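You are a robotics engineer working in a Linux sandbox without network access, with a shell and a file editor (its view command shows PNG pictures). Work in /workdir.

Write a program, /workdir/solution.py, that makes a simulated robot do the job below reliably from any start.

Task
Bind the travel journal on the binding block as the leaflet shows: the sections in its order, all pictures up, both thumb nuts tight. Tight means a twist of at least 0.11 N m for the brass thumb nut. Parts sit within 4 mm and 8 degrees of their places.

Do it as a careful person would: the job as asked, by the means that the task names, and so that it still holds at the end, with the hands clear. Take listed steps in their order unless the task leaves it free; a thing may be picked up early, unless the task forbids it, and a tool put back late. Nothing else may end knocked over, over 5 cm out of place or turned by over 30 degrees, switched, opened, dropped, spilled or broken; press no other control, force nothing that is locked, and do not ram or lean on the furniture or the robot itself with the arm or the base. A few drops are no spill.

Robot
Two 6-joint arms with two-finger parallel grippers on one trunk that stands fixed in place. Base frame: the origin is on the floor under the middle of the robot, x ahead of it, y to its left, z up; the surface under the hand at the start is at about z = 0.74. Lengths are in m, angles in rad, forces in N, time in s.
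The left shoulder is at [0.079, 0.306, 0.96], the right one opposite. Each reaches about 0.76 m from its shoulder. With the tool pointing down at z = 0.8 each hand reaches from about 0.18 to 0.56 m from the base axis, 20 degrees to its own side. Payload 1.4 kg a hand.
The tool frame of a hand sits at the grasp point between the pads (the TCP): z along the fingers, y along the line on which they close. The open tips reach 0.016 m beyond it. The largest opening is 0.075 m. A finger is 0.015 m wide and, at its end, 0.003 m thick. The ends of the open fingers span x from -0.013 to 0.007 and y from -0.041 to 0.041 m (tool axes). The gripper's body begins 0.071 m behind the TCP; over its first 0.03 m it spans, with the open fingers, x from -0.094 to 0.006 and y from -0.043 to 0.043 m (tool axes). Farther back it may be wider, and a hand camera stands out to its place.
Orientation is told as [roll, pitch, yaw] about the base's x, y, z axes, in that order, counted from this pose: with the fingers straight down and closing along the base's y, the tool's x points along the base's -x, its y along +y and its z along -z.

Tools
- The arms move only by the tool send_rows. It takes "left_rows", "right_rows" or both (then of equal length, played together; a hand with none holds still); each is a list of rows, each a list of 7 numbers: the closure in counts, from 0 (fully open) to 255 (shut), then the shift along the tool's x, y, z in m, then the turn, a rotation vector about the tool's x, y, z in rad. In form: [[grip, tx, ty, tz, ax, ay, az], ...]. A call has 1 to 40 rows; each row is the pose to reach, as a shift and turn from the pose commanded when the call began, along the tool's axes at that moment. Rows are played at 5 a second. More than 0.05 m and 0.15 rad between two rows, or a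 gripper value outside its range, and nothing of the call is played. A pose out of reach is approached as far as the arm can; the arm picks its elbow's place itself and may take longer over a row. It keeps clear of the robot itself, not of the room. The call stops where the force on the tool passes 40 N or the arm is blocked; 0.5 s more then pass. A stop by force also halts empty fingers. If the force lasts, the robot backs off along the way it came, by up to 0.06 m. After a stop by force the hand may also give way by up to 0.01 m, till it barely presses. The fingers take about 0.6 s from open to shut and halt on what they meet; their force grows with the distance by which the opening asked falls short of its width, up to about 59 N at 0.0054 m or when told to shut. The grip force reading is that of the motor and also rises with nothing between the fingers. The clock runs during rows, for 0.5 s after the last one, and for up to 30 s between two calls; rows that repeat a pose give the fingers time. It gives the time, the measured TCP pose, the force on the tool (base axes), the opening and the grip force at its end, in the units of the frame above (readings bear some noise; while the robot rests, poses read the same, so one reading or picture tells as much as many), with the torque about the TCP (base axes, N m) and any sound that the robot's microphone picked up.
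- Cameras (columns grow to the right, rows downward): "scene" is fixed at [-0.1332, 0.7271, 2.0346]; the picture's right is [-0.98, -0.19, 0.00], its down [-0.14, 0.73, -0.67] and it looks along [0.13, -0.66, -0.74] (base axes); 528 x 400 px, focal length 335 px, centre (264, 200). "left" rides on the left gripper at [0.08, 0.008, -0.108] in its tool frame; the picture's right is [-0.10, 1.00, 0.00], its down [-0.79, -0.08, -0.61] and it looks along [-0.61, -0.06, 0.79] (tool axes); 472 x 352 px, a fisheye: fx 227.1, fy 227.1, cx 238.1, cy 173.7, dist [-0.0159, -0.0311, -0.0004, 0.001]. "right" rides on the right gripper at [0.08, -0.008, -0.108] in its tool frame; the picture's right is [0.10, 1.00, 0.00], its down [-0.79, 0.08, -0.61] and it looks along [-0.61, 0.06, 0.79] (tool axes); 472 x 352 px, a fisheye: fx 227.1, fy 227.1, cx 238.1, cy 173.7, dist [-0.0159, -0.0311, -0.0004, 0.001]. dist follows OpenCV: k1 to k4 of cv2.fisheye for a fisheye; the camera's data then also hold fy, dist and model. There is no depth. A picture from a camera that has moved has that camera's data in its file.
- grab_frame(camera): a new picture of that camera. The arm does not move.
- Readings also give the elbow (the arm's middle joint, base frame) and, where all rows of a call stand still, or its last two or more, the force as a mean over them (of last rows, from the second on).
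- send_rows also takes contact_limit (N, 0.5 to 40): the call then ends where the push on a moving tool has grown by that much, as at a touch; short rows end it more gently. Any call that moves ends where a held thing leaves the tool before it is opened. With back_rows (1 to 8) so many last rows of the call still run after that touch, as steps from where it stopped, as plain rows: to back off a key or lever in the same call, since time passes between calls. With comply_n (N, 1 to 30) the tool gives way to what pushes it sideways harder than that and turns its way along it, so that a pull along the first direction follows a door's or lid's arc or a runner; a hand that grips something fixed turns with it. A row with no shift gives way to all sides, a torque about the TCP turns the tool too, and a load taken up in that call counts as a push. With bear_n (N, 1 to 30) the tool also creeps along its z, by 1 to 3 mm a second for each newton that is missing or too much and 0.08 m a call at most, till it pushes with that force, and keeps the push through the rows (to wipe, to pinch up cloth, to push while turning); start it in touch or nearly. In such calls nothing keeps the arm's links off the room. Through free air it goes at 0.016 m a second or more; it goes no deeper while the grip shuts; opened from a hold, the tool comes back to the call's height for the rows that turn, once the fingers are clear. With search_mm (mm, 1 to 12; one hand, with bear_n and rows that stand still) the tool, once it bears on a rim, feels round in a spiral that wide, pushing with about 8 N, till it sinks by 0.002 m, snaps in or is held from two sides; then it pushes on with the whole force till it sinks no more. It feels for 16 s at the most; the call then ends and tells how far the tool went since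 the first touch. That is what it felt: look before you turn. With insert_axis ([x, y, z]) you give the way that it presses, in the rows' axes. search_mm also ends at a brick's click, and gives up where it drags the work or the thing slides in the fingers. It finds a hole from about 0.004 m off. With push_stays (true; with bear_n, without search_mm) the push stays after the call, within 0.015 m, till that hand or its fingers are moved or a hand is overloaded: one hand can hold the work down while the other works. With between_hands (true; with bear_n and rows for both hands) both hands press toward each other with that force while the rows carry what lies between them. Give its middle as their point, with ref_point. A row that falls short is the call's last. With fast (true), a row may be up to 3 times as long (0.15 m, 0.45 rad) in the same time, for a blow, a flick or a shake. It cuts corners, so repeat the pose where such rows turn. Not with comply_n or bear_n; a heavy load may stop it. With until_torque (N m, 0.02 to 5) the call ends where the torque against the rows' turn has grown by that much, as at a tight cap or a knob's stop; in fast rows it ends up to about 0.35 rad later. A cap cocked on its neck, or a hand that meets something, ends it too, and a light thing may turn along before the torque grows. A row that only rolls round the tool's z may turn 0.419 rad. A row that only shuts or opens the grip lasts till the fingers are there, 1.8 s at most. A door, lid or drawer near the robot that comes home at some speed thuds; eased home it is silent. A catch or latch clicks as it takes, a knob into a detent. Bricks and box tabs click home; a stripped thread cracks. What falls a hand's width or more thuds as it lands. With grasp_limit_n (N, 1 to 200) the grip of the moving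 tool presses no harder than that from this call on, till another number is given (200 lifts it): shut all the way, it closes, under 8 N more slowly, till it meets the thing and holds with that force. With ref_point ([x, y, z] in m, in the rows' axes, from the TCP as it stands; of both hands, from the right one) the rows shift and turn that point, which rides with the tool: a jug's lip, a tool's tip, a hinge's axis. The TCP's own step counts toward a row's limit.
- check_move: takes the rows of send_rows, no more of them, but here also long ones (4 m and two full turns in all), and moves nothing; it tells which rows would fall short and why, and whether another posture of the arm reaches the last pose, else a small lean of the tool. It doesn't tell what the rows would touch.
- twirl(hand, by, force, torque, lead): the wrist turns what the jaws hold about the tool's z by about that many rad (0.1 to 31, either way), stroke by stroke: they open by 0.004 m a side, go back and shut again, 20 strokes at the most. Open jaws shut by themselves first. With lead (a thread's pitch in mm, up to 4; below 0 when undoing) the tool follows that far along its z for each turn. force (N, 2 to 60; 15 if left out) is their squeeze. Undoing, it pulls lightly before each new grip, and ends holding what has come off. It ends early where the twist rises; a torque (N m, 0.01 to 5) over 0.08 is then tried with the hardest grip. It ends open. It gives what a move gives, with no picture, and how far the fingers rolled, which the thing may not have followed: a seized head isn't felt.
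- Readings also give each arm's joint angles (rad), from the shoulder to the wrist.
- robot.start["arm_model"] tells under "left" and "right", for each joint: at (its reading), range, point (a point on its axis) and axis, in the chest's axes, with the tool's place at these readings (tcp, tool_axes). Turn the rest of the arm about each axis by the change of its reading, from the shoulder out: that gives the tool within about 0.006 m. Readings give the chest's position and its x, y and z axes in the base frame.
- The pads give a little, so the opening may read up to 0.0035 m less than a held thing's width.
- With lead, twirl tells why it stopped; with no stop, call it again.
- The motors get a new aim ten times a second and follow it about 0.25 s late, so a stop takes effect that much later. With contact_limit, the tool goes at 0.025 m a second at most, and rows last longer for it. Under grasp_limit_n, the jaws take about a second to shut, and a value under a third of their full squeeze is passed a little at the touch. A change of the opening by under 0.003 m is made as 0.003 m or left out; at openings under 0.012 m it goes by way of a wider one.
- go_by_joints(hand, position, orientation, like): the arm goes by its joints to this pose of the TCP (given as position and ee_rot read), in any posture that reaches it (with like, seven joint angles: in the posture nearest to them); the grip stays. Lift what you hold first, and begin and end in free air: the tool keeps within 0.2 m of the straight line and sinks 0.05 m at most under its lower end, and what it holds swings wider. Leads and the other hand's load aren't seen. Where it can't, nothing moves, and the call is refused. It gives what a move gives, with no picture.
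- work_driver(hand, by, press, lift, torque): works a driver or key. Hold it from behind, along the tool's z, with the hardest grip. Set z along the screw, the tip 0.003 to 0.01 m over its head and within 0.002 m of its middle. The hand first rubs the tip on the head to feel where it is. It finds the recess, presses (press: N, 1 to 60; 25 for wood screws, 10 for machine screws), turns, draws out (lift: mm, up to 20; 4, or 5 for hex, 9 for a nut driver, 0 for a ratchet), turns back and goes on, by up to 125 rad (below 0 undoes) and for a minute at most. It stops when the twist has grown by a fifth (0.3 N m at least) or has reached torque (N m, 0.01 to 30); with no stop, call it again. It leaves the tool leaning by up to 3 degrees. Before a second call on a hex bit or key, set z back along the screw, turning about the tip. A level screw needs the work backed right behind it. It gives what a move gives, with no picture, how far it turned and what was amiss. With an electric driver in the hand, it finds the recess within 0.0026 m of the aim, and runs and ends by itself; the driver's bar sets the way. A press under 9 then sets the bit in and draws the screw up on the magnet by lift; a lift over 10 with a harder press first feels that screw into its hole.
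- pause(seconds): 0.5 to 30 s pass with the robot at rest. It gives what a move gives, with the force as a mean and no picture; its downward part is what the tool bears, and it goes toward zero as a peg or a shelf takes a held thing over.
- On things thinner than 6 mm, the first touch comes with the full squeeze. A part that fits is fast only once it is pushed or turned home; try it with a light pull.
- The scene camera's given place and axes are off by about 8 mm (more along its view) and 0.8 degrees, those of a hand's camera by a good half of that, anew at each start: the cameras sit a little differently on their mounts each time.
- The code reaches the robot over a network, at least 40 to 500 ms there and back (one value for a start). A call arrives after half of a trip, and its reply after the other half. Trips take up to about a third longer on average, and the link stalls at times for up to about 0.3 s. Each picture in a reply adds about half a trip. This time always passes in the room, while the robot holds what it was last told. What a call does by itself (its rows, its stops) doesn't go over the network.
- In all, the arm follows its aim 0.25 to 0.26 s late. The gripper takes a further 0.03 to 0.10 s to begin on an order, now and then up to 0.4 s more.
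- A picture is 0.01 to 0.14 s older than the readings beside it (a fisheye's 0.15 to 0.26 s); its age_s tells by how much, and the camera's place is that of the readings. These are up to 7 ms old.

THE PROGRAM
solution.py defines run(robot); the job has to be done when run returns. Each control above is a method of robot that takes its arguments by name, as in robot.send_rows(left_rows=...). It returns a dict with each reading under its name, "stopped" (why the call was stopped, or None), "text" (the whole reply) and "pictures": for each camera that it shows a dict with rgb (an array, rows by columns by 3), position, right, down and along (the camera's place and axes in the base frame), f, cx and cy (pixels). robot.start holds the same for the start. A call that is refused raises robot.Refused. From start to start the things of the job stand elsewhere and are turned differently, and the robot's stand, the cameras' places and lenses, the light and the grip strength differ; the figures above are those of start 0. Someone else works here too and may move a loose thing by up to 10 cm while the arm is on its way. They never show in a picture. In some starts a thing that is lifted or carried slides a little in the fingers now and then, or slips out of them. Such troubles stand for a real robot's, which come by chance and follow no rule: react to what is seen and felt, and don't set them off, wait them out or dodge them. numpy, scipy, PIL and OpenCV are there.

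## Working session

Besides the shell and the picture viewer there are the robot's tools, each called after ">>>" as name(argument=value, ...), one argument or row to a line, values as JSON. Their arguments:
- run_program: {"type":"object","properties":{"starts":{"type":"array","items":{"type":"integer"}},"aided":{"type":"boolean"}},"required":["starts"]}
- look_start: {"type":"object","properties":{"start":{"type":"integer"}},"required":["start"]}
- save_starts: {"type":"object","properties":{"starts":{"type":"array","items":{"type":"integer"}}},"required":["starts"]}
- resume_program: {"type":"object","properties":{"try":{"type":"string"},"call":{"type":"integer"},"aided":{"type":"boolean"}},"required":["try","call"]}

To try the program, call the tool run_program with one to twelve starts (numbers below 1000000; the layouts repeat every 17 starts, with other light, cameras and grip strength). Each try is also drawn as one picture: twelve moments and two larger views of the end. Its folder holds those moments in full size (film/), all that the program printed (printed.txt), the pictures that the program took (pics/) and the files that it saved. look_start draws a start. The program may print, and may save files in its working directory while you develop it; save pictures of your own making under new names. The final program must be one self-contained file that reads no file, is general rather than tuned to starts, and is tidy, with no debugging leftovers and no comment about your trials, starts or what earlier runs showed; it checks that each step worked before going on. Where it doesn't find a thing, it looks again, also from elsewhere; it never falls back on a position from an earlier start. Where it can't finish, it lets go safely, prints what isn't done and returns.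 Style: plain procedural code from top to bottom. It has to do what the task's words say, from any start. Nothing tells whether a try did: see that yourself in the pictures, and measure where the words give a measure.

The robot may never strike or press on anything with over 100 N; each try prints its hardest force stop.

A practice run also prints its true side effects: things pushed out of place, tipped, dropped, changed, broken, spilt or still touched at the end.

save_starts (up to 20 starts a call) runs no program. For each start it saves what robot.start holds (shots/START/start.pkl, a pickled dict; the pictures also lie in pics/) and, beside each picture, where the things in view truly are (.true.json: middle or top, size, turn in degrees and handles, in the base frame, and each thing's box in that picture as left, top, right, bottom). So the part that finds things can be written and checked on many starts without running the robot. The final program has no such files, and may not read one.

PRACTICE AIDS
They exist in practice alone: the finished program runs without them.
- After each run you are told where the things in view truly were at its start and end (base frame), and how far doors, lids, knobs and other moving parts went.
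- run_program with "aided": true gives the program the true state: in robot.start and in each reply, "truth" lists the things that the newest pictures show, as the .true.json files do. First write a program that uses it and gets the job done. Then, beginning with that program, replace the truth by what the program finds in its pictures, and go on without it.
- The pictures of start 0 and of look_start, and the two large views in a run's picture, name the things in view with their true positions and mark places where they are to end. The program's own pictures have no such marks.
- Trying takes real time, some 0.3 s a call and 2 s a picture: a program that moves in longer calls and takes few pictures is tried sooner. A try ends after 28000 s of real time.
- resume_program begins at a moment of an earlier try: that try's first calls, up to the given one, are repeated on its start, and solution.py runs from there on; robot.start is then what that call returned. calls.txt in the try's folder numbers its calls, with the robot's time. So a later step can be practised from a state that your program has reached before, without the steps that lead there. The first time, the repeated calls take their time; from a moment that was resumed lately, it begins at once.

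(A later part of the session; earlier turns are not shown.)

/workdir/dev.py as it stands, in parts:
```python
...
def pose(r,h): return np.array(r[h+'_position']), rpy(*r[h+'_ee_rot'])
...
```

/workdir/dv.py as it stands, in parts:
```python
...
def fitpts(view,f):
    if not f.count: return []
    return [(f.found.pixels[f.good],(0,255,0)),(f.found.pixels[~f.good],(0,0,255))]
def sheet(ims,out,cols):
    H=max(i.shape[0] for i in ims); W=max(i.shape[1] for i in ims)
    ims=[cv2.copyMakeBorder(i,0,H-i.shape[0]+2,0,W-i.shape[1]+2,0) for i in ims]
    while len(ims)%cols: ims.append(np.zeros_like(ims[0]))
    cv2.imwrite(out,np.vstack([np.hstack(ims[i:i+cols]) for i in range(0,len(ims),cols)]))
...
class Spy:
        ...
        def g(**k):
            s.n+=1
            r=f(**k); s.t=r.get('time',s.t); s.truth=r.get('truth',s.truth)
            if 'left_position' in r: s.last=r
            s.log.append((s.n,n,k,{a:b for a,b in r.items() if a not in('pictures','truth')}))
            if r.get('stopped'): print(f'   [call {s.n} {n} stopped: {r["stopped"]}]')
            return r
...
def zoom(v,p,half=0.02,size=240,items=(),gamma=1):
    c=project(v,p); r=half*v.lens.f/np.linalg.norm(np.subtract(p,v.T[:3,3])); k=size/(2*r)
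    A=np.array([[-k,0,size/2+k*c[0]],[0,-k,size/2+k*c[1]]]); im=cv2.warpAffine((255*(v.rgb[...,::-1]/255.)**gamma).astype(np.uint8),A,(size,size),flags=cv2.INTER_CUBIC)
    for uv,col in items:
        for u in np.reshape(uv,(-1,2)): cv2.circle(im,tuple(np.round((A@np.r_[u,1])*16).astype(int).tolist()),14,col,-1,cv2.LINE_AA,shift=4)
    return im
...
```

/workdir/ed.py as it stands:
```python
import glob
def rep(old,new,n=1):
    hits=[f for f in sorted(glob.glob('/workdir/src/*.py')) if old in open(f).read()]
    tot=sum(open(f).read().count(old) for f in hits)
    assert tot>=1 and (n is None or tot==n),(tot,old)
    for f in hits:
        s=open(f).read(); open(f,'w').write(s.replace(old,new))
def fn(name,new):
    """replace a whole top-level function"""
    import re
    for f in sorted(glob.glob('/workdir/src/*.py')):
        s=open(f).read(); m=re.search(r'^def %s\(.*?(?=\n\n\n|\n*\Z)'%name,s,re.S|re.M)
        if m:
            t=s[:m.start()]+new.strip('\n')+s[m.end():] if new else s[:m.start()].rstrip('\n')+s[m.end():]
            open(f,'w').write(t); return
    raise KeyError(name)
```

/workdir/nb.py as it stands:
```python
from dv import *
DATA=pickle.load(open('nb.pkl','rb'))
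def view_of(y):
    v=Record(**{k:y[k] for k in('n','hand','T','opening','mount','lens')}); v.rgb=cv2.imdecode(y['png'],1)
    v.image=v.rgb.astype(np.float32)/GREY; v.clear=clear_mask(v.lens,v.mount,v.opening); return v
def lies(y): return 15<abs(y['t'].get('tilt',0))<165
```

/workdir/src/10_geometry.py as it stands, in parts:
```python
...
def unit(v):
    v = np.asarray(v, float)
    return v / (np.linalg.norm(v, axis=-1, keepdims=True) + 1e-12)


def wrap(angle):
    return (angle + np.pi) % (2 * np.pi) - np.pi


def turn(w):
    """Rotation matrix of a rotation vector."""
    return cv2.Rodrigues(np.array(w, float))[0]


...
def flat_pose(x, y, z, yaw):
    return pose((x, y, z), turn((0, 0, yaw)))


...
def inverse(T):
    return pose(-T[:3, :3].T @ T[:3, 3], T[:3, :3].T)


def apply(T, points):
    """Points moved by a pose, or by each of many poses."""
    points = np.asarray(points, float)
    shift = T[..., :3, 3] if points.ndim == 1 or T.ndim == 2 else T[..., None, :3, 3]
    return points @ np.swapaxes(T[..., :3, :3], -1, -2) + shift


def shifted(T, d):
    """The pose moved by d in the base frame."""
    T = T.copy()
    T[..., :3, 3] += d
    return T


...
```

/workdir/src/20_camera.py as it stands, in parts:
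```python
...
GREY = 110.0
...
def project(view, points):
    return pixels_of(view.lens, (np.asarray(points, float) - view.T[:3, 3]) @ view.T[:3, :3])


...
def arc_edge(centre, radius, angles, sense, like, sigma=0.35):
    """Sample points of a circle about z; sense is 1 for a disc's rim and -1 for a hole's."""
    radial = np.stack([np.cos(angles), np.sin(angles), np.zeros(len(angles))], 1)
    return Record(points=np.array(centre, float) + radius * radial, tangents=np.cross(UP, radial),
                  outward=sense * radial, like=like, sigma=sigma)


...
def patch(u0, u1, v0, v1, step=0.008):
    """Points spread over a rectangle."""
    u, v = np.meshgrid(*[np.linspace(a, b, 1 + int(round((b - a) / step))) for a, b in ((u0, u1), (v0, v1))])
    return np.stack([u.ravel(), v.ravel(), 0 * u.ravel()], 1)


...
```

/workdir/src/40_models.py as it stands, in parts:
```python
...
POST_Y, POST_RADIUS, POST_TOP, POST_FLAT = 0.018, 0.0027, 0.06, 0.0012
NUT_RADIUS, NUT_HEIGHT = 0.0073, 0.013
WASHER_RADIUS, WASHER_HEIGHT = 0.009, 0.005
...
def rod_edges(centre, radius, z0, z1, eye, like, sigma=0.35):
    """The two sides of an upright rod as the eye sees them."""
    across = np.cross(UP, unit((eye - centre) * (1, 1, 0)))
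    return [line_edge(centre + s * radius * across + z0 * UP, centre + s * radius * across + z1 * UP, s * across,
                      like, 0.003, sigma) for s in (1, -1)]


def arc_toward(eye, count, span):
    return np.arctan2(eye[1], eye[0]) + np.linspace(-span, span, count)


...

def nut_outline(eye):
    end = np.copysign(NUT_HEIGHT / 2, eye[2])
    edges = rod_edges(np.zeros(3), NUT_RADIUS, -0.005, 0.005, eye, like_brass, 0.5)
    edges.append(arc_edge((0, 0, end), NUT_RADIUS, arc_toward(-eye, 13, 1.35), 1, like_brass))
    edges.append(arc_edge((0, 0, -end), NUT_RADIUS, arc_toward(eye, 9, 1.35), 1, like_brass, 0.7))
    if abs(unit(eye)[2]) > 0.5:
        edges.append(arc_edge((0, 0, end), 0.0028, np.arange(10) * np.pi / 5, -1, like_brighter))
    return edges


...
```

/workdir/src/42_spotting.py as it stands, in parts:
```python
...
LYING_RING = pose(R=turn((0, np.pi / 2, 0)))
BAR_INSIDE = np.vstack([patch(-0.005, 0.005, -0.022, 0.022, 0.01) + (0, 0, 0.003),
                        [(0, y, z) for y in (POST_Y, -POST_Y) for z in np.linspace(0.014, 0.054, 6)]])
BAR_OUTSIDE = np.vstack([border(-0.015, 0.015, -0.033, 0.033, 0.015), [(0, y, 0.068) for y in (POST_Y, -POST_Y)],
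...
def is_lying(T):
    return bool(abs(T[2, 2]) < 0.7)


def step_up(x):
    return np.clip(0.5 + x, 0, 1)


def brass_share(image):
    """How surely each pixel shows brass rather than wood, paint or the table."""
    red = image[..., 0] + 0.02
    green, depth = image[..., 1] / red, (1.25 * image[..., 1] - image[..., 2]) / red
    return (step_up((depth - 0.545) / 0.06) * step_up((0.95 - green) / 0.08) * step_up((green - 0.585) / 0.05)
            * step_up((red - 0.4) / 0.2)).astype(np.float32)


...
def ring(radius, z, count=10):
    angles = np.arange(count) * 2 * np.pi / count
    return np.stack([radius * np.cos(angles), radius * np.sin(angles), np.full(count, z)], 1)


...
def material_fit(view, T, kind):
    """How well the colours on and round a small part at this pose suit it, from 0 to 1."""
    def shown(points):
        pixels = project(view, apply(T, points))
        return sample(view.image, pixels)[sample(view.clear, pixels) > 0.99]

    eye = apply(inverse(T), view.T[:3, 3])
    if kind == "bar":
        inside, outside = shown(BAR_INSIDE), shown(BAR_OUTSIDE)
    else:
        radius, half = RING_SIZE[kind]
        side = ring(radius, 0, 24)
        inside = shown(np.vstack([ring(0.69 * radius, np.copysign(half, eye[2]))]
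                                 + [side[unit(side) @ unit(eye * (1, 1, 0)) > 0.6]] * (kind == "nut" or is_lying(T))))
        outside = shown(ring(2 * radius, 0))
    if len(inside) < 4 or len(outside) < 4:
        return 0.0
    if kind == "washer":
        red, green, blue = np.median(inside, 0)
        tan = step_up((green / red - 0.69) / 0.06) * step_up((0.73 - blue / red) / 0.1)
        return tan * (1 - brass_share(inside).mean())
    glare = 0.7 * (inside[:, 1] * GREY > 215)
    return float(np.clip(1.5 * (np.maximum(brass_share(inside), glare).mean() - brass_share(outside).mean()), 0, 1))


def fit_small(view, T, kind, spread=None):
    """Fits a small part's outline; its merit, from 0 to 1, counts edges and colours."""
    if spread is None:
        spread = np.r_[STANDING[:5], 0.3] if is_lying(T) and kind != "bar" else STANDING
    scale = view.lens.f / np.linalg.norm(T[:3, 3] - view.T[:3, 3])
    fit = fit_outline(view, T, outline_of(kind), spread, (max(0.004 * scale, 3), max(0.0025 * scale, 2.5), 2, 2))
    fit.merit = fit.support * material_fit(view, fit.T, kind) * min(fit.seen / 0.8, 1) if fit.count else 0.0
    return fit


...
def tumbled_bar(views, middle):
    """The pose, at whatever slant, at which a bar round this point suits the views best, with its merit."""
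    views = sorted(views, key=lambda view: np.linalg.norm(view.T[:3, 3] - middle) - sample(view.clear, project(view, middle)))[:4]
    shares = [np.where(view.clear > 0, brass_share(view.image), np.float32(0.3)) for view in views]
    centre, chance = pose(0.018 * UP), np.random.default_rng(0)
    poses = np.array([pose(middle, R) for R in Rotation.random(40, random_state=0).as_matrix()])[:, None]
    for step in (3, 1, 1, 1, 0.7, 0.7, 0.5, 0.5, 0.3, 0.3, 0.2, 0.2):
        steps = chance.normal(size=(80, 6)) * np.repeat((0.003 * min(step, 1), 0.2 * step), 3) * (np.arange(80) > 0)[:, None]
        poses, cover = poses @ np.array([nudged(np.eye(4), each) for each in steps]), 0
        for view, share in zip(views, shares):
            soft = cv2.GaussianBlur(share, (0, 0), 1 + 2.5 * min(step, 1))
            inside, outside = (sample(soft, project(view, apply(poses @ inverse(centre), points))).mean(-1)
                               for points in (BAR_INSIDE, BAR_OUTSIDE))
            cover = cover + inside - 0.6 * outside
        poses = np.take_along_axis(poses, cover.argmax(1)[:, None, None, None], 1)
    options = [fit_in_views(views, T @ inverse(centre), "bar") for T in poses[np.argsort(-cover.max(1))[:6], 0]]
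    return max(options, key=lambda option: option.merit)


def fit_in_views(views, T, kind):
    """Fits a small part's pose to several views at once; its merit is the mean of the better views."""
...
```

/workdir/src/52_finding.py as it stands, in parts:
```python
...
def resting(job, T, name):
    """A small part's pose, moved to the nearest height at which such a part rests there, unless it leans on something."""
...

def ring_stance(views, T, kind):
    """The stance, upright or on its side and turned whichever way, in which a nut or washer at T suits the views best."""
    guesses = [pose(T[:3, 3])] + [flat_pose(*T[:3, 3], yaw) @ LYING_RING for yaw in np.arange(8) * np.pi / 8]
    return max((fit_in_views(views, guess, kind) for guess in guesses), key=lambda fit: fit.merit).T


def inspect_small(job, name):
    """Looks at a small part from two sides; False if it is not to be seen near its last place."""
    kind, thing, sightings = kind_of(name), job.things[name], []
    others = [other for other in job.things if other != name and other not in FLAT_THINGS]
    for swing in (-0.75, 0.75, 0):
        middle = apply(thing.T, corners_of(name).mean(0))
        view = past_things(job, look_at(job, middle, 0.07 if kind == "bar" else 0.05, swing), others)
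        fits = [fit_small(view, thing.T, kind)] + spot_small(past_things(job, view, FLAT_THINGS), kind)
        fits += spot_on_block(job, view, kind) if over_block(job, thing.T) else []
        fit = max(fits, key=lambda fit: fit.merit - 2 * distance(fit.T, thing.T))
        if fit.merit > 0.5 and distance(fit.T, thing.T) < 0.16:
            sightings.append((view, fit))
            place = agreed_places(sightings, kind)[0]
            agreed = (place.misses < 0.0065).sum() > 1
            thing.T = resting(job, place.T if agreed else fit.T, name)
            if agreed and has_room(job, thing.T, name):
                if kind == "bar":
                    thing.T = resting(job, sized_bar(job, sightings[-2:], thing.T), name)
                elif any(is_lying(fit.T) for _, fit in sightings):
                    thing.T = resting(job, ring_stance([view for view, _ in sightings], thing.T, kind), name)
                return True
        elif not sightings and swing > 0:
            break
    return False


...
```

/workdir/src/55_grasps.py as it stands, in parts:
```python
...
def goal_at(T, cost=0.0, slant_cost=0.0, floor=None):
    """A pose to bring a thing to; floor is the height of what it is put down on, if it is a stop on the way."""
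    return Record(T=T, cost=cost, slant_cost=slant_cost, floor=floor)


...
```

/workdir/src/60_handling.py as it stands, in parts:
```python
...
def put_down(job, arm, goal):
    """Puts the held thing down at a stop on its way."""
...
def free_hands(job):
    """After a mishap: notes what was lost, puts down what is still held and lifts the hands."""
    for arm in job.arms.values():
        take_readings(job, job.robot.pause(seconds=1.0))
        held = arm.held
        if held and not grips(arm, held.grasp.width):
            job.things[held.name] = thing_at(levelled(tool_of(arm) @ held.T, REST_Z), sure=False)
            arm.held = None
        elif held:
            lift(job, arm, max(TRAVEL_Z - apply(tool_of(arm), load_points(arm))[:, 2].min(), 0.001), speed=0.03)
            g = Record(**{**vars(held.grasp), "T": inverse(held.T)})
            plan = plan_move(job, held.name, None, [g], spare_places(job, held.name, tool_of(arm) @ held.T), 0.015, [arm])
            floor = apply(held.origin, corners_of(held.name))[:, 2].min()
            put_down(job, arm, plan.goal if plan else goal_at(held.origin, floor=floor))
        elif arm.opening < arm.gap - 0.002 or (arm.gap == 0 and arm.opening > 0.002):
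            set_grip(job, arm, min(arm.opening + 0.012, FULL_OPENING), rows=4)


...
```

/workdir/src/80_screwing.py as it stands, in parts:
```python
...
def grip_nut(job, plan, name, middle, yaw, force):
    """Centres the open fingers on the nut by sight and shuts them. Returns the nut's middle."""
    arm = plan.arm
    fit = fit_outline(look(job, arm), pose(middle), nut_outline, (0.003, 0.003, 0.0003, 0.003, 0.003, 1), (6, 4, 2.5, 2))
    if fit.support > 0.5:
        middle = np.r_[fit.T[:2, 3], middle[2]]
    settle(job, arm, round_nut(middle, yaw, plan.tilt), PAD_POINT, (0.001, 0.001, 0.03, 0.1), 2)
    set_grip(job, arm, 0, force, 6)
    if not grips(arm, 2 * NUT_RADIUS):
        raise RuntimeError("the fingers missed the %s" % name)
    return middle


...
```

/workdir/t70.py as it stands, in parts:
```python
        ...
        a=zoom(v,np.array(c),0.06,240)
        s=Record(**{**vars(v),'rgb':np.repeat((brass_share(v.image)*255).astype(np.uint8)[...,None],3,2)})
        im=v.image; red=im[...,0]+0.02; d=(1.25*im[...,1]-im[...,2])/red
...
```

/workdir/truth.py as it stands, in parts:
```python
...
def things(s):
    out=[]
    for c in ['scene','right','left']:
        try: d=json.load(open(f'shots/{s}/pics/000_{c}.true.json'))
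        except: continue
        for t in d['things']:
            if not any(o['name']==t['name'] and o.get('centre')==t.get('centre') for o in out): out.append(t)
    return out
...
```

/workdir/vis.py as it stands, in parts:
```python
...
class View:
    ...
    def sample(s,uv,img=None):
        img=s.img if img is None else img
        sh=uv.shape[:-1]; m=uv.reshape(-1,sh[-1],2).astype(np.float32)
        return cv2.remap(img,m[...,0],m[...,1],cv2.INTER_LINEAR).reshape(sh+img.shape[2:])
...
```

```bash
cd /workdir && cp -r src src_bak_039 && python - <<'E'
from ed import *
rep("NUT_RADIUS, NUT_HEIGHT = 0.0073, 0.013","NUT_RADIUS, NUT_HEIGHT = 0.0076, 0.013")
fn("nut_outline",'''def nut_outline(eye):
    end, shoulder = np.copysign([NUT_HEIGHT / 2, NUT_HEIGHT / 2 - 0.0005], eye[2])
    edges = rod_edges(np.zeros(3), NUT_RADIUS, -0.005, 0.005, eye, like_brass, 0.5)
    edges.append(arc_edge((0, 0, shoulder), NUT_RADIUS, arc_toward(-eye, 13, 1.35), 1, like_brass))
    edges.append(arc_edge((0, 0, -shoulder), NUT_RADIUS, arc_toward(eye, 9, 1.35), 1, like_brass, 0.7))
    if abs(unit(eye)[2]) > 0.5:
        edges.append(arc_edge((0, 0, end), 0.0028, np.arange(10) * np.pi / 5, -1, like_brighter))
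    return edges
''')
rep('''def fit_small(view, T, kind, spread=None):''','''def nut_marks(view, T):
    """How well a nut at this pose explains its dark bore and its knurl, which runs along the bore."""
    def shade(pixels):
        return np.log(sample(view.image, pixels).sum(-1) + 0.1)

    eye = apply(inverse(T), view.T[:3, 3])
    side = ring(NUT_RADIUS, 0, 40)
    side = project(view, apply(T, side[unit(side) @ unit(eye * (1, 1, 0)) > 0.55, None] + np.outer(np.linspace(-0.004, 0.004, 7), UP)))
    lengthwise, shown = 0.7 * unit(side[:, -1:] - side[:, :1]), sample(view.clear, side) > 0.99
    along, across = ((np.abs(shade(side + step) - shade(side - step)) * shown).sum() + 0.01
                     for step in (lengthwise, lengthwise[..., ::-1] * (1, -1)))
    bore, face = (shade(project(view, apply(T, ring(radius, np.copysign(NUT_HEIGHT / 2, eye[2]))))) for radius in (0.0013, 0.005))
    return (across - along) / (across + along) + np.clip(np.median(face) - bore.mean(), 0, 1)


def fit_small(view, T, kind, spread=None):''')
E
cat > t75.py <<'E'
from nb import *
def stance(views,T,w=1.0):
    guesses=[pose(T[:3,3])]+[flat_pose(*T[:3,3],yaw)@LYING_RING for yaw in np.arange(24)*np.pi/24]
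    S=[]
    for G in guesses:
        fits=[fit_small(v,G,'nut',STANDING*(.5,.5,1,1,1,.1)) for v in views]
        S.append(np.mean([w*f.support+nut_marks(v,f.T) for v,f in zip(views,fits)]))
    return guesses,np.array(S)
L=[y for y in DATA if y['kind']=='nut' and y['f']=='look_at']
pairs=[(a,b) for a,b in zip(L,L[1:]) if a['run']==b['run'] and b['n']-a['n']<=4 and a['t']['centre']==b['t']['centre']]
rng=np.random.default_rng(0); marg=[]
for a,b in pairs:
    V=[view_of(a),view_of(b)]; c=np.array(a['t']['centre'])+rng.normal(size=3)*0.001
    G,S=stance(V,pose(c)); T=G[S.argmax()]
    if lies(a):
        ax=np.radians(a['t']['yaw'])+np.pi/2; err=np.degrees(wrap(2*(np.arctan2(T[1,2],T[0,2])-ax))/2)
        off=[s for g,s in zip(G[1:],S[1:]) if abs(wrap(2*(np.arctan2(g[1,2],g[0,2])-ax)))>1.2]
        print(a['run'],a['n'],'lying' if is_lying(T) else 'UPRIGHT',f'err {err:.0f} best {S.max():.2f} upright {S[0]:.2f} other {max(off):.2f}')
    else: marg.append((round(S[0]-S[1:].max(),2),a['run'],a['n']))
print(len(marg),sorted(marg)[:8])
E
time python t75.py
```

```text
035_start52 367 lying err 1 best 1.71 upright 0.40 other 0.91
035_start52 370 lying err 1 best 1.63 upright 0.42 other 0.88
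035_start52 374 lying err -7 best 1.59 upright 0.41 other 0.87
035_start52 394 lying err -1 best 1.97 upright 0.47 other 0.84
035_start52 412 lying err -7 best 1.49 upright 0.46 other 0.63
039_start86 369 lying err 1 best 1.55 upright 0.48 other 1.02
039_start86 372 lying err 1 best 1.69 upright 0.52 other 1.02
039_start86 376 lying err 1 best 1.66 upright 0.35 other 0.85
039_start86 378 lying err -7 best 1.58 upright 0.30 other 0.89
039_start86 382 lying err 1 best 1.60 upright 0.36 other 0.89
039_start86 400 lying err 2 best 1.51 upright 0.53 other 0.80
039_start86 551 lying err 1 best 1.60 upright 0.53 other 0.51
039_start86 555 lying err 1 best 1.52 upright 0.48 other 0.50
039_start86 557 lying err 1 best 1.41 upright 0.48 other 0.45
039_start86 561 lying err 1 best 1.50 upright 0.40 other 0.57
039_start86 579 lying err -7 best 1.29 upright 0.24 other 0.60
039_start95 488 lying err 4 best 1.64 upright 0.49 other 0.87
039_start95 490 lying err -3 best 2.09 upright 0.56 other 1.18
039_start95 494 lying err -3 best 1.90 upright 0.42 other 0.97
039_start95 502 lying err 0 best 1.64 upright 0.25 other 0.63
039_start95 513 lying err -0 best 1.36 upright 0.35 other 0.61
71 [(np.float64(-1.49), '038_start79', 449), (np.float64(-0.27), '035_start62', 586), (np.float64(0.0), '039_start87', 542), (np.float64(0.14), '035_start53', 528), (np.float64(0.6), '035_start53', 517), (np.float64(0.75), '038_start81', 476), (np.float64(0.75), '039_start85', 496), (np.float64(0.81), '035_start67', 403)]
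real	0m26.860s
user	0m26.519s
sys	0m0.298s
```

```bash
cd /workdir && cat > t76.py <<'E'
exec(open('t75.py').read().split('rng=')[0])
ims=[]
for a,b in pairs:
    if (a['run'],a['n']) in [('038_start79',449),('035_start62',586),('039_start87',542),('035_start53',528),('035_start53',517)]:
        V=[view_of(a),view_of(b)]; c=np.array(a['t']['centre']); G,S=stance(V,pose(c)); print(a['run'],a['n'],a['t'],S[0],S[1:].max())
        ims+=[zoom(v,c,0.02,240,[(project(v,c+(0,0,.0065)),(0,0,255))],0.7) for v in V]
sheet(ims,'v/a.png',6)
E
python t76.py
```

```text
035_start53 517 {'name': 'brass thumb nut', 'centre': [0.708, -0.383, 0.746], 'size': [0.016, 0.015, 0.013], 'yaw': -103.0, 'tilt': 0, 'foot_top_z': [0.74, 0.753]} 1.6024126096775657 0.9580080285668373
035_start53 528 {'name': 'brass thumb nut', 'centre': [0.733, -0.391, 0.746], 'size': [0.016, 0.015, 0.013], 'yaw': 74.0, 'tilt': 0, 'foot_top_z': [0.74, 0.753]} 1.2465679420340332 1.1111811803919929
035_start62 586 {'name': 'brass thumb nut', 'centre': [0.685, -0.15, 0.746], 'size': [0.016, 0.015, 0.013], 'yaw': 115.0, 'tilt': 0, 'foot_top_z': [0.74, 0.753]} 0.7958731737576032 1.0658591671993858
038_start79 449 {'name': 'brass thumb nut', 'centre': [0.685, -0.151, 0.746], 'size': [0.016, 0.015, 0.013], 'yaw': 115.0, 'tilt': 0, 'foot_top_z': [0.74, 0.753]} 0.005033252270598143 1.103100672924429
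039_start87 542 {'name': 'brass thumb nut', 'centre': [0.708, -0.383, 0.746], 'size': [0.016, 0.015, 0.013], 'yaw': -103.0, 'tilt': 0, 'foot_top_z': [0.74, 0.753]} 1.7157533843266337 0.9663225880690984
```

View /workdir/v/a.png

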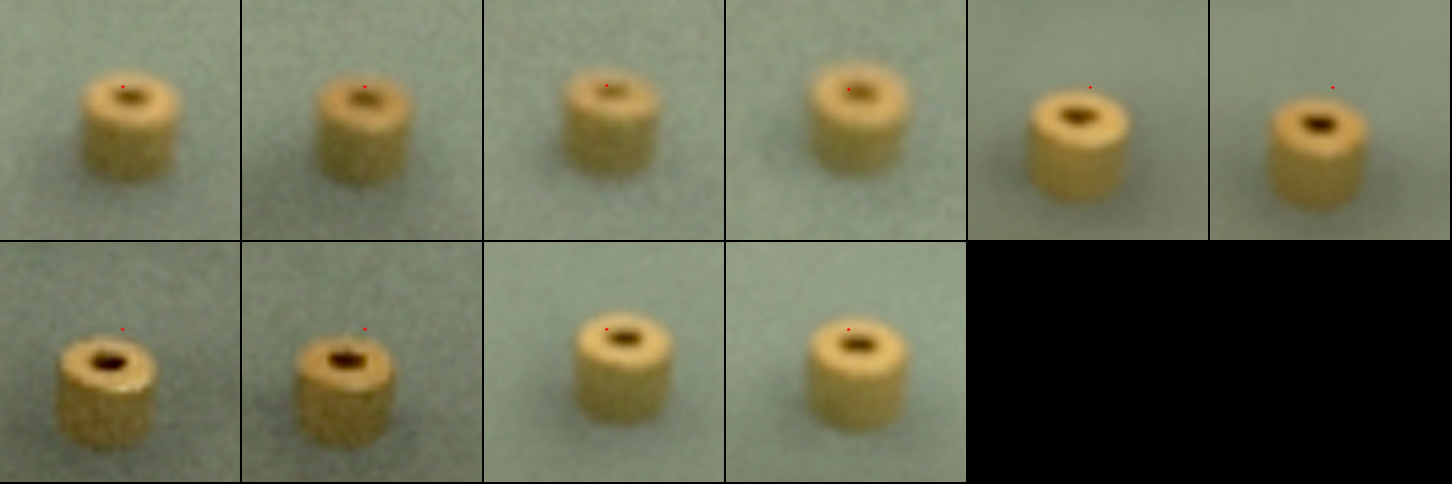

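```bash
cd /workdir && cat > e45.py <<'E'
from ed import *
fn("ring_stance",'''def washer_stance(sightings, T):
    """The stance, flat or on its edge and turned whichever way, that suits the sightings of a washer at T best."""
    guesses = [pose(T[:3, 3])] + [flat_pose(*T[:3, 3], yaw) @ LYING_RING for yaw in np.arange(8) * np.pi / 8]
    return max((fit_in_views([view for view, _ in sightings], guess, "washer") for guess in guesses), key=lambda fit: fit.merit).T


def nut_stance(sightings, T):
    """The same for a nut, whose outline is much alike in every stance."""
    def merit(stance):
        fits = [(view, fit_small(view, shifted(stance, fit.T[:3, 3]), "nut", STANDING * (0.5, 0.5, 1, 1, 1, 0.1))) for view, fit in sightings]
        return np.mean([fit.support + nut_marks(view, fit.T) for view, fit in fits]) + 0.4 * stance[2, 2]

    stances = [np.eye(4)] + [flat_pose(0, 0, 0, yaw) @ LYING_RING for yaw in np.arange(24) * np.pi / 24]
    return shifted(max(stances, key=merit), T[:3, 3])
''')
rep('''                elif any(is_lying(fit.T) for _, fit in sightings):
                    thing.T = resting(job, ring_stance([view for view, _ in sightings], thing.T, kind), name)
''','''                elif kind == "nut":
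                    thing.T = resting(job, nut_stance(sightings, thing.T), name)
                elif any(is_lying(fit.T) for _, fit in sightings):
                    thing.T = resting(job, washer_stance(sightings, thing.T), name)
''')
rep('''            put_down(job, arm, plan.goal if plan else goal_at(held.origin, floor=floor))
''','''            put_down(job, arm, plan.goal if plan else goal_at(held.origin, floor=floor))
            job.things[held.name].sure = False
''')
E
python e45.py; cat > t77.py <<'E'
from nb import *
def truth_bar(y,sign=1):
    t=y['t']; best=None
    T=pose(R=turn((0,0,np.radians(t['yaw'])+np.pi*(sign<0)))@turn((0,np.radians(t['tilt']),0)))
    return shifted(T,np.array(t['centre'])-apply(T,(0,0,0.0297)))
if __name__=='__main__':
  for run,n in (('039_start96',138),('039_start96',144),('039_start100',83),('039_start100',88)):
    y=[y for y in DATA if y['run']==run and y['n']==n][0]; v=view_of(y)
    f=max((fit_small(v,truth_bar(y,s),'bar',np.array([.003,.003,.003,.02,.02,.03])) for s in(1,-1)),key=lambda f:f.support); print(run,n,y['t']['tilt'],round(f.support,2),round(f.merit,2))
    p=apply(f.T,(0,POST_Y,0.03)); ac=unit(np.cross(f.T[:3,2],p-v.T[:3,3]))
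    c=sample(v.image,project(v,p+np.outer(np.arange(-4,4.1,1)*1e-3,ac)))*GREY
    print(' '.join('%d,%d,%d'%tuple(x) for x in c))
E
python t77.py; sed -n '/^def brassiness/,/^$/p' src/20_camera.py
```

```text
039_start96 138 99 0.63 0.3
245,213,150 224,187,117 193,153,87 160,120,69 138,102,65 132,100,72 132,102,73 146,116,81 179,150,105
039_start96 144 99 0.54 0.03
197,165,108 216,189,134 212,185,131 182,150,96 156,119,66 157,116,68 168,128,83 177,136,92 182,141,95
039_start100 83 92 0.58 0.21
184,147,116 177,138,101 171,128,78 185,141,77 229,184,118 252,215,153 236,193,133 200,153,96 180,134,85
039_start100 88 92 0.67 0.21
196,152,117 191,149,114 183,142,106 178,135,95 166,119,69 163,117,58 189,145,82 233,193,130 250,212,151
def brassiness(values):
    return values @ np.float32([0.8, 0.4, -1.2]) / (values.sum(-1) + 0.3) ** 0.75
```

```bash
cd /workdir && cat > t78.py <<'E'
from t77 import *
import collections
G=collections.OrderedDict()
for y in DATA:
    if y['kind']=='bar' and y['held'] is None and lies(y): G.setdefault((y['run'],tuple(y['t']['centre']),y['t']['tilt'],y['t']['yaw']),[]).append(y)
if __name__=='__main__':
  for k,L in G.items():
    s=''
    for y in L[:6]:
        v=view_of(y)
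        f=max((fit_small(v,truth_bar(y,s),'bar',np.array([.003,.003,.003,.02,.02,.03])) for s in(1,-1)),key=lambda f:f.support)
        s+=f" {y['n']}{y['f'][0]}:{f.support:.2f}/{f.merit:.2f}"
    print(k,len(L),s)
E
python t78.py
```

```text
('033_start4', (0.719, -0.143, 0.746), 97, 43.0) 21  41l:0.82/0.82 43l:0.87/0.87 45p:0.83/0.83 47l:0.78/0.78 49l:0.86/0.86 51p:0.83/0.83
('034_start0', (0.457, -0.009, 0.755), 117, 14.0) 11  90l:0.67/0.67 93l:0.61/0.41 95l:0.71/0.71 97l:0.67/0.67 100l:0.74/0.66 103l:0.78/0.37
('034_start11', (0.504, -0.313, 0.754), 97, -15.0) 6  57l:0.68/0.68 59l:0.63/0.63 61p:0.50/0.29 63l:0.83/0.83 65l:0.63/0.63 67p:0.50/0.40
('034_start11', (0.432, 0.072, 0.764), 110, 49.0) 5  135l:0.30/0.13 137l:0.28/0.06 139p:0.37/0.29 141l:0.27/0.13 143l:0.23/0.08
('034_start3', (0.283, -0.341, 0.746), 97, 58.0) 10  56l:0.61/0.35 58l:0.93/0.26 60l:0.96/0.14 62l:0.82/0.25 64l:0.73/0.44 66l:0.77/0.36
('034_start4', (0.719, -0.143, 0.746), 97, 43.0) 3  41l:0.79/0.79 43l:0.78/0.78 45p:0.77/0.77
('034_start4', (0.715, -0.144, 0.746), 97, 44.0) 3  59l:0.78/0.78 61l:0.82/0.82 63p:0.73/0.73
('034_start4', (0.369, -0.203, 0.746), 97, -37.0) 4  79l:0.72/0.71 81l:0.70/0.31 83l:0.64/0.55 85p:0.81/0.81
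('034_start4', (0.374, -0.204, 0.746), 97, -37.0) 3  97l:0.81/0.53 99l:0.72/0.37 102p:0.81/0.73
('034_start4', (0.442, 0.066, 0.76), 131, 84.0) 8  132l:0.90/0.90 134l:0.64/0.64 136l:0.62/0.56 138l:0.72/0.72 140l:0.76/0.76 142l:0.54/0.54
('035_start55', (0.719, -0.143, 0.746), 97, 43.0) 3  41l:0.61/0.61 43l:0.82/0.82 45p:0.83/0.83
('035_start55', (0.449, 0.179, 0.776), 97, 77.0) 3  63l:0.91/0.91 65l:0.71/0.71 68p:0.76/0.76
('038_start72', (0.719, -0.143, 0.746), 97, 43.0) 3  41l:0.79/0.79 43l:0.80/0.80 45p:0.40/0.26
('038_start72', (0.736, -0.125, 0.746), 97, 105.0) 2  55l:0.97/0.97 57l:0.94/0.94
('039_start100', (0.524, 0.08, 0.774), 92, 81.0) 40  83c:0.58/0.21 86l:0.57/0.57 88l:0.67/0.21 92l:0.67/0.18 94l:0.54/0.51 96l:0.73/0.44
('039_start89', (0.719, -0.143, 0.746), 97, 43.0) 3  41l:0.58/0.58 43l:0.81/0.81 45p:0.73/0.73
('039_start89', (0.45, 0.176, 0.776), 97, 76.0) 3  63l:0.73/0.73 65l:0.63/0.63 68p:0.86/0.86
('039_start96', (0.419, 0.112, 0.754), 117, 12.0) 7  108l:0.80/0.80 110l:0.87/0.87 112p:0.80/0.80 114l:0.74/0.74 116l:0.71/0.71 118l:0.71/0.71
('039_start96', (0.368, 0.04, 0.775), 99, -82.0) 6  138l:0.63/0.30 140l:0.64/0.30 142l:0.58/0.35 144l:0.54/0.03 147l:0.67/0.40 150l:0.68/0.24
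```

```bash
cd /workdir && cat > e46.py <<'E'
from ed import *
fn("brass_share",'''def brass_share(image, doubt=0.06):
    """How surely each pixel shows brass rather than wood, paint or the table."""
    red = image[..., 0] + 0.02
    green, depth = image[..., 1] / red, (1.25 * image[..., 1] - image[..., 2]) / red
    return (step_up((depth - 0.545) / doubt) * step_up((0.95 - green) / 0.08) * step_up((green - 0.585) / 0.05)
            * step_up((red - 0.4) / 0.2)).astype(np.float32)
''')
rep('''    glare = 0.7 * (inside[:, 1] * GREY > 215)
    return float(np.clip(1.5 * (np.maximum(brass_share(inside), glare).mean() - brass_share(outside).mean()), 0, 1))''',
'''    brass = np.maximum(brass_share(inside), 0.7 * (inside[:, 1] * GREY > 215)).mean()
    base = shown(BAR_BASE)
    if kind == "bar" and len(base) > 3:  # the posts' highlights may be as pale as wood
        brass = max(brass, 0.75 * brass_share(base, 0.15).mean())
    return float(np.clip(1.5 * (brass - brass_share(outside).mean()), 0, 1))''')
rep('''BAR_INSIDE = np.vstack([patch(-0.005, 0.005, -0.022, 0.022, 0.01) + (0, 0, 0.003),
                        [(0, y, z) for y in (POST_Y, -POST_Y) for z in np.linspace(0.014, 0.054, 6)]])''',
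'''BAR_BASE = patch(-0.005, 0.005, -0.022, 0.022, 0.01) + (0, 0, 0.003)
BAR_INSIDE = np.vstack([BAR_BASE, [(0, y, z) for y in (POST_Y, -POST_Y) for z in np.linspace(0.014, 0.054, 6)]])''')
rep('''np.where(view.clear > 0, brass_share(view.image), np.float32(0.3))''','''np.where(view.clear > 0, brass_share(view.image, 0.25), np.float32(0.3))''')
E
python e46.py; python t78.py | cut -c1-200 | grep "start96\|start100\|start3\|start11"; cat > t79.py <<'E'
from t78 import *
import time
def err(T,y):
    e=[]
    for s in (1,-1):
        U=truth_bar(y,s); e.append((np.degrees(np.arccos(np.clip(T[:3,2]@U[:3,2],-1,1))),np.degrees(np.arccos(min(abs(T[:3,1]@U[:3,1]),1))),1e3*np.linalg.norm(apply(T,(0,0,.03))-apply(U,(0,0,.03)))))
    return '%3.0f° %3.0f° %4.1fmm'%min(e)
if __name__=='__main__':
  rng=np.random.default_rng(0)
  for k,L in G.items():
    L=[y for y in L if y['f']=='look_at']; s=''
    for sel in (L[:2],L[:3],L[3:6]):
        if len(sel)<2: continue
        V=[view_of(y) for y in sel]; t0=time.time()
        b=tumbled_bar(V,apply(truth_bar(sel[0]),(0,0,0.03))+rng.normal(size=3)*0.004)
        s+=f" | {len(V)} m{b.merit:.2f} {err(b.T,sel[0])}"
    print(k[0],k[2],s,f'{time.time()-t0:.1f}s')
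E
python t79.py
```

```text
('034_start11', (0.504, -0.313, 0.754), 97, -15.0) 6  57l:0.68/0.68 59l:0.63/0.63 61p:0.50/0.29 63l:0.83/0.83 65l:0.63/0.63 67p:0.50/0.40
('034_start11', (0.432, 0.072, 0.764), 110, 49.0) 5  135l:0.30/0.13 137l:0.28/0.06 139p:0.37/0.29 141l:0.27/0.13 143l:0.23/0.08
('034_start3', (0.283, -0.341, 0.746), 97, 58.0) 10  56l:0.61/0.41 58l:0.93/0.26 60l:0.96/0.19 62l:0.82/0.25 64l:0.73/0.44 66l:0.77/0.37
('039_start100', (0.524, 0.08, 0.774), 92, 81.0) 40  83c:0.58/0.21 86l:0.57/0.57 88l:0.67/0.26 92l:0.67/0.25 94l:0.54/0.51 96l:0.73/0.44
('039_start96', (0.419, 0.112, 0.754), 117, 12.0) 7  108l:0.80/0.80 110l:0.87/0.87 112p:0.80/0.80 114l:0.74/0.74 116l:0.71/0.71 118l:0.71/0.71
('039_start96', (0.368, 0.04, 0.775), 99, -82.0) 6  138l:0.63/0.42 140l:0.64/0.34 142l:0.58/0.36 144l:0.54/0.03 147l:0.67/0.40 150l:0.68/0.27
033_start4 97  | 2 m0.79   4°   3°  9.0mm | 3 m0.82   2°   2°  4.5mm | 3 m0.79   2°   1°  5.6mm 0.8s
034_start0 117  | 2 m0.62   5°   4°  2.5mm | 3 m0.67   3°   3°  1.3mm | 3 m0.57   4°  16°  5.6mm 0.8s
034_start11 97  | 2 m0.82   9°   1°  2.2mm | 3 m0.79  11°   2°  2.3mm 0.8s
034_start11 110  | 2 m0.83  39°  37°  1.3mm | 3 m0.83  39°  37°  0.7mm 0.8s
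034_start3 97  | 2 m0.34   2°   3°  4.3mm | 3 m0.51   3°   1°  2.6mm | 3 m0.39   4°   0°  3.7mm 0.8s
034_start4 97  | 2 m0.79   5°   4°  8.4mm | 2 m0.79   2°   1°  4.9mm 0.6s
034_start4 97  | 2 m0.83   7°   6°  9.1mm | 2 m0.82  11°   8°  8.5mm 0.6s
034_start4 97  | 2 m0.46   4°   1°  4.4mm | 3 m0.52   3°   2°  5.1mm 0.9s
034_start4 97  | 2 m0.47   2°   1°  4.9mm | 2 m0.47   3°   1°  4.3mm 0.6s
034_start4 131  | 2 m0.72   1°   1°  2.1mm | 3 m0.70   1°   1°  2.4mm | 3 m0.71   1°   1°  3.2mm 0.9s
035_start55 97  | 2 m0.72   2°   2°  3.8mm | 2 m0.72   2°   3°  3.6mm 0.6s
035_start55 97  | 2 m0.81   1°   4°  4.2mm | 2 m0.64  17°   8°  4.1mm 0.6s
038_start72 97  | 2 m0.81   3°   2°  3.7mm | 2 m0.81   2°   2°  4.9mm 0.6s
038_start72 97  | 2 m0.97   2°   2°  6.3mm | 2 m0.97   2°   2°  6.0mm 0.7s
039_start100 92  | 2 m0.34  13°  46°  9.4mm | 3 m0.32   6°   3°  1.5mm | 3 m0.53   5°   4°  2.7mm 0.9s
039_start89 97  | 2 m0.68   3°   3°  4.0mm | 2 m0.33  55°  23° 34.7mm 0.6s
039_start89 97  | 2 m0.69   1°   2°  4.4mm | 2 m0.62  18°   2°  0.8mm 0.7s
039_start96 117  | 2 m0.81   3°   1°  0.9mm | 3 m0.79   4°   2°  1.3mm | 2 m0.77   4°   2°  1.9mm 0.6s
039_start96 99  | 2 m0.38  54°  21° 22.5mm | 3 m0.37  53°  48° 32.1mm | 3 m0.39   4°   1°  2.7mm 0.9s
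```

```bash
cd /workdir && cat > t80.py <<'E'
from t79 import *
ims=[]
for run,ns in (('039_start96',(138,140,144,147)),('039_start100',(83,88,92,96)),('034_start3',(56,58,60,62))):
  for n in ns:
    y=[y for y in DATA if y['run']==run and y['n']==n][0]; v=view_of(y)
    f=max((fit_small(v,truth_bar(y,s),'bar',np.array([.003,.003,.003,.02,.02,.03])) for s in(1,-1)),key=lambda f:f.support)
    sh=lambda P,d=0.06: brass_share(sample(v.image,project(v,apply(f.T,P))),d).mean()
    print(run,n,f'sup {f.support:.2f} seen {f.seen:.2f} m {f.merit:.2f} base {sh(BAR_BASE,.15):.2f} all {sh(BAR_INSIDE):.2f} out {sh(BAR_OUTSIDE):.2f}',np.median(sample(v.image,project(v,apply(f.T,BAR_BASE))),0)*GREY)
    ims.append(zoom(v,np.array(y['t']['centre']),0.055,340,fitpts(v,f)+[(project(v,apply(f.T,BAR_BASE)),(255,0,0))]))
sheet(ims,'v/a.png',4)
E
python t80.py
```

```text
039_start96 138 sup 0.63 seen 1.00 m 0.42 base 0.65 all 0.36 out 0.04 [196.85 150.17  84.19]
039_start96 140 sup 0.64 seen 1.00 m 0.34 base 0.69 all 0.48 out 0.17 [177.87 130.52  62.93]
039_start96 144 sup 0.54 seen 1.00 m 0.03 base 0.01 all 0.15 out 0.12 [200.69 159.87 105.57]
039_start96 147 sup 0.67 seen 0.94 m 0.40 base 0.49 all 0.54 out 0.12 [133.99  90.9   39.06]
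039_start100 83 sup 0.58 seen 1.00 m 0.21 base 0.33 all 0.26 out 0.04 [159.24 112.53  46.76]
039_start100 88 sup 0.67 seen 1.00 m 0.26 base 0.40 all 0.25 out 0.04 [137.27  89.85  34.83]
039_start100 92 sup 0.67 seen 1.00 m 0.25 base 0.39 all 0.22 out 0.04 [145.11  95.7   36.81]
039_start100 96 sup 0.73 seen 1.00 m 0.44 base 0.62 all 0.60 out 0.21 [178.4  129.21  58.78]
034_start3 56 sup 0.61 seen 1.00 m 0.41 base 0.60 all 0.38 out 0.00 [158.28 128.45  65.82]
034_start3 58 sup 0.93 seen 0.98 m 0.26 base 0.50 all 0.32 out 0.18 [197.13 161.81  94.76]
034_start3 60 sup 0.96 seen 1.00 m 0.19 base 0.43 all 0.29 out 0.19 [194.66 172.22 113.46]
034_start3 62 sup 0.82 seen 0.24 m 0.25 base 0.00 all 0.00 out 0.00 [0. 0. 0.]
```

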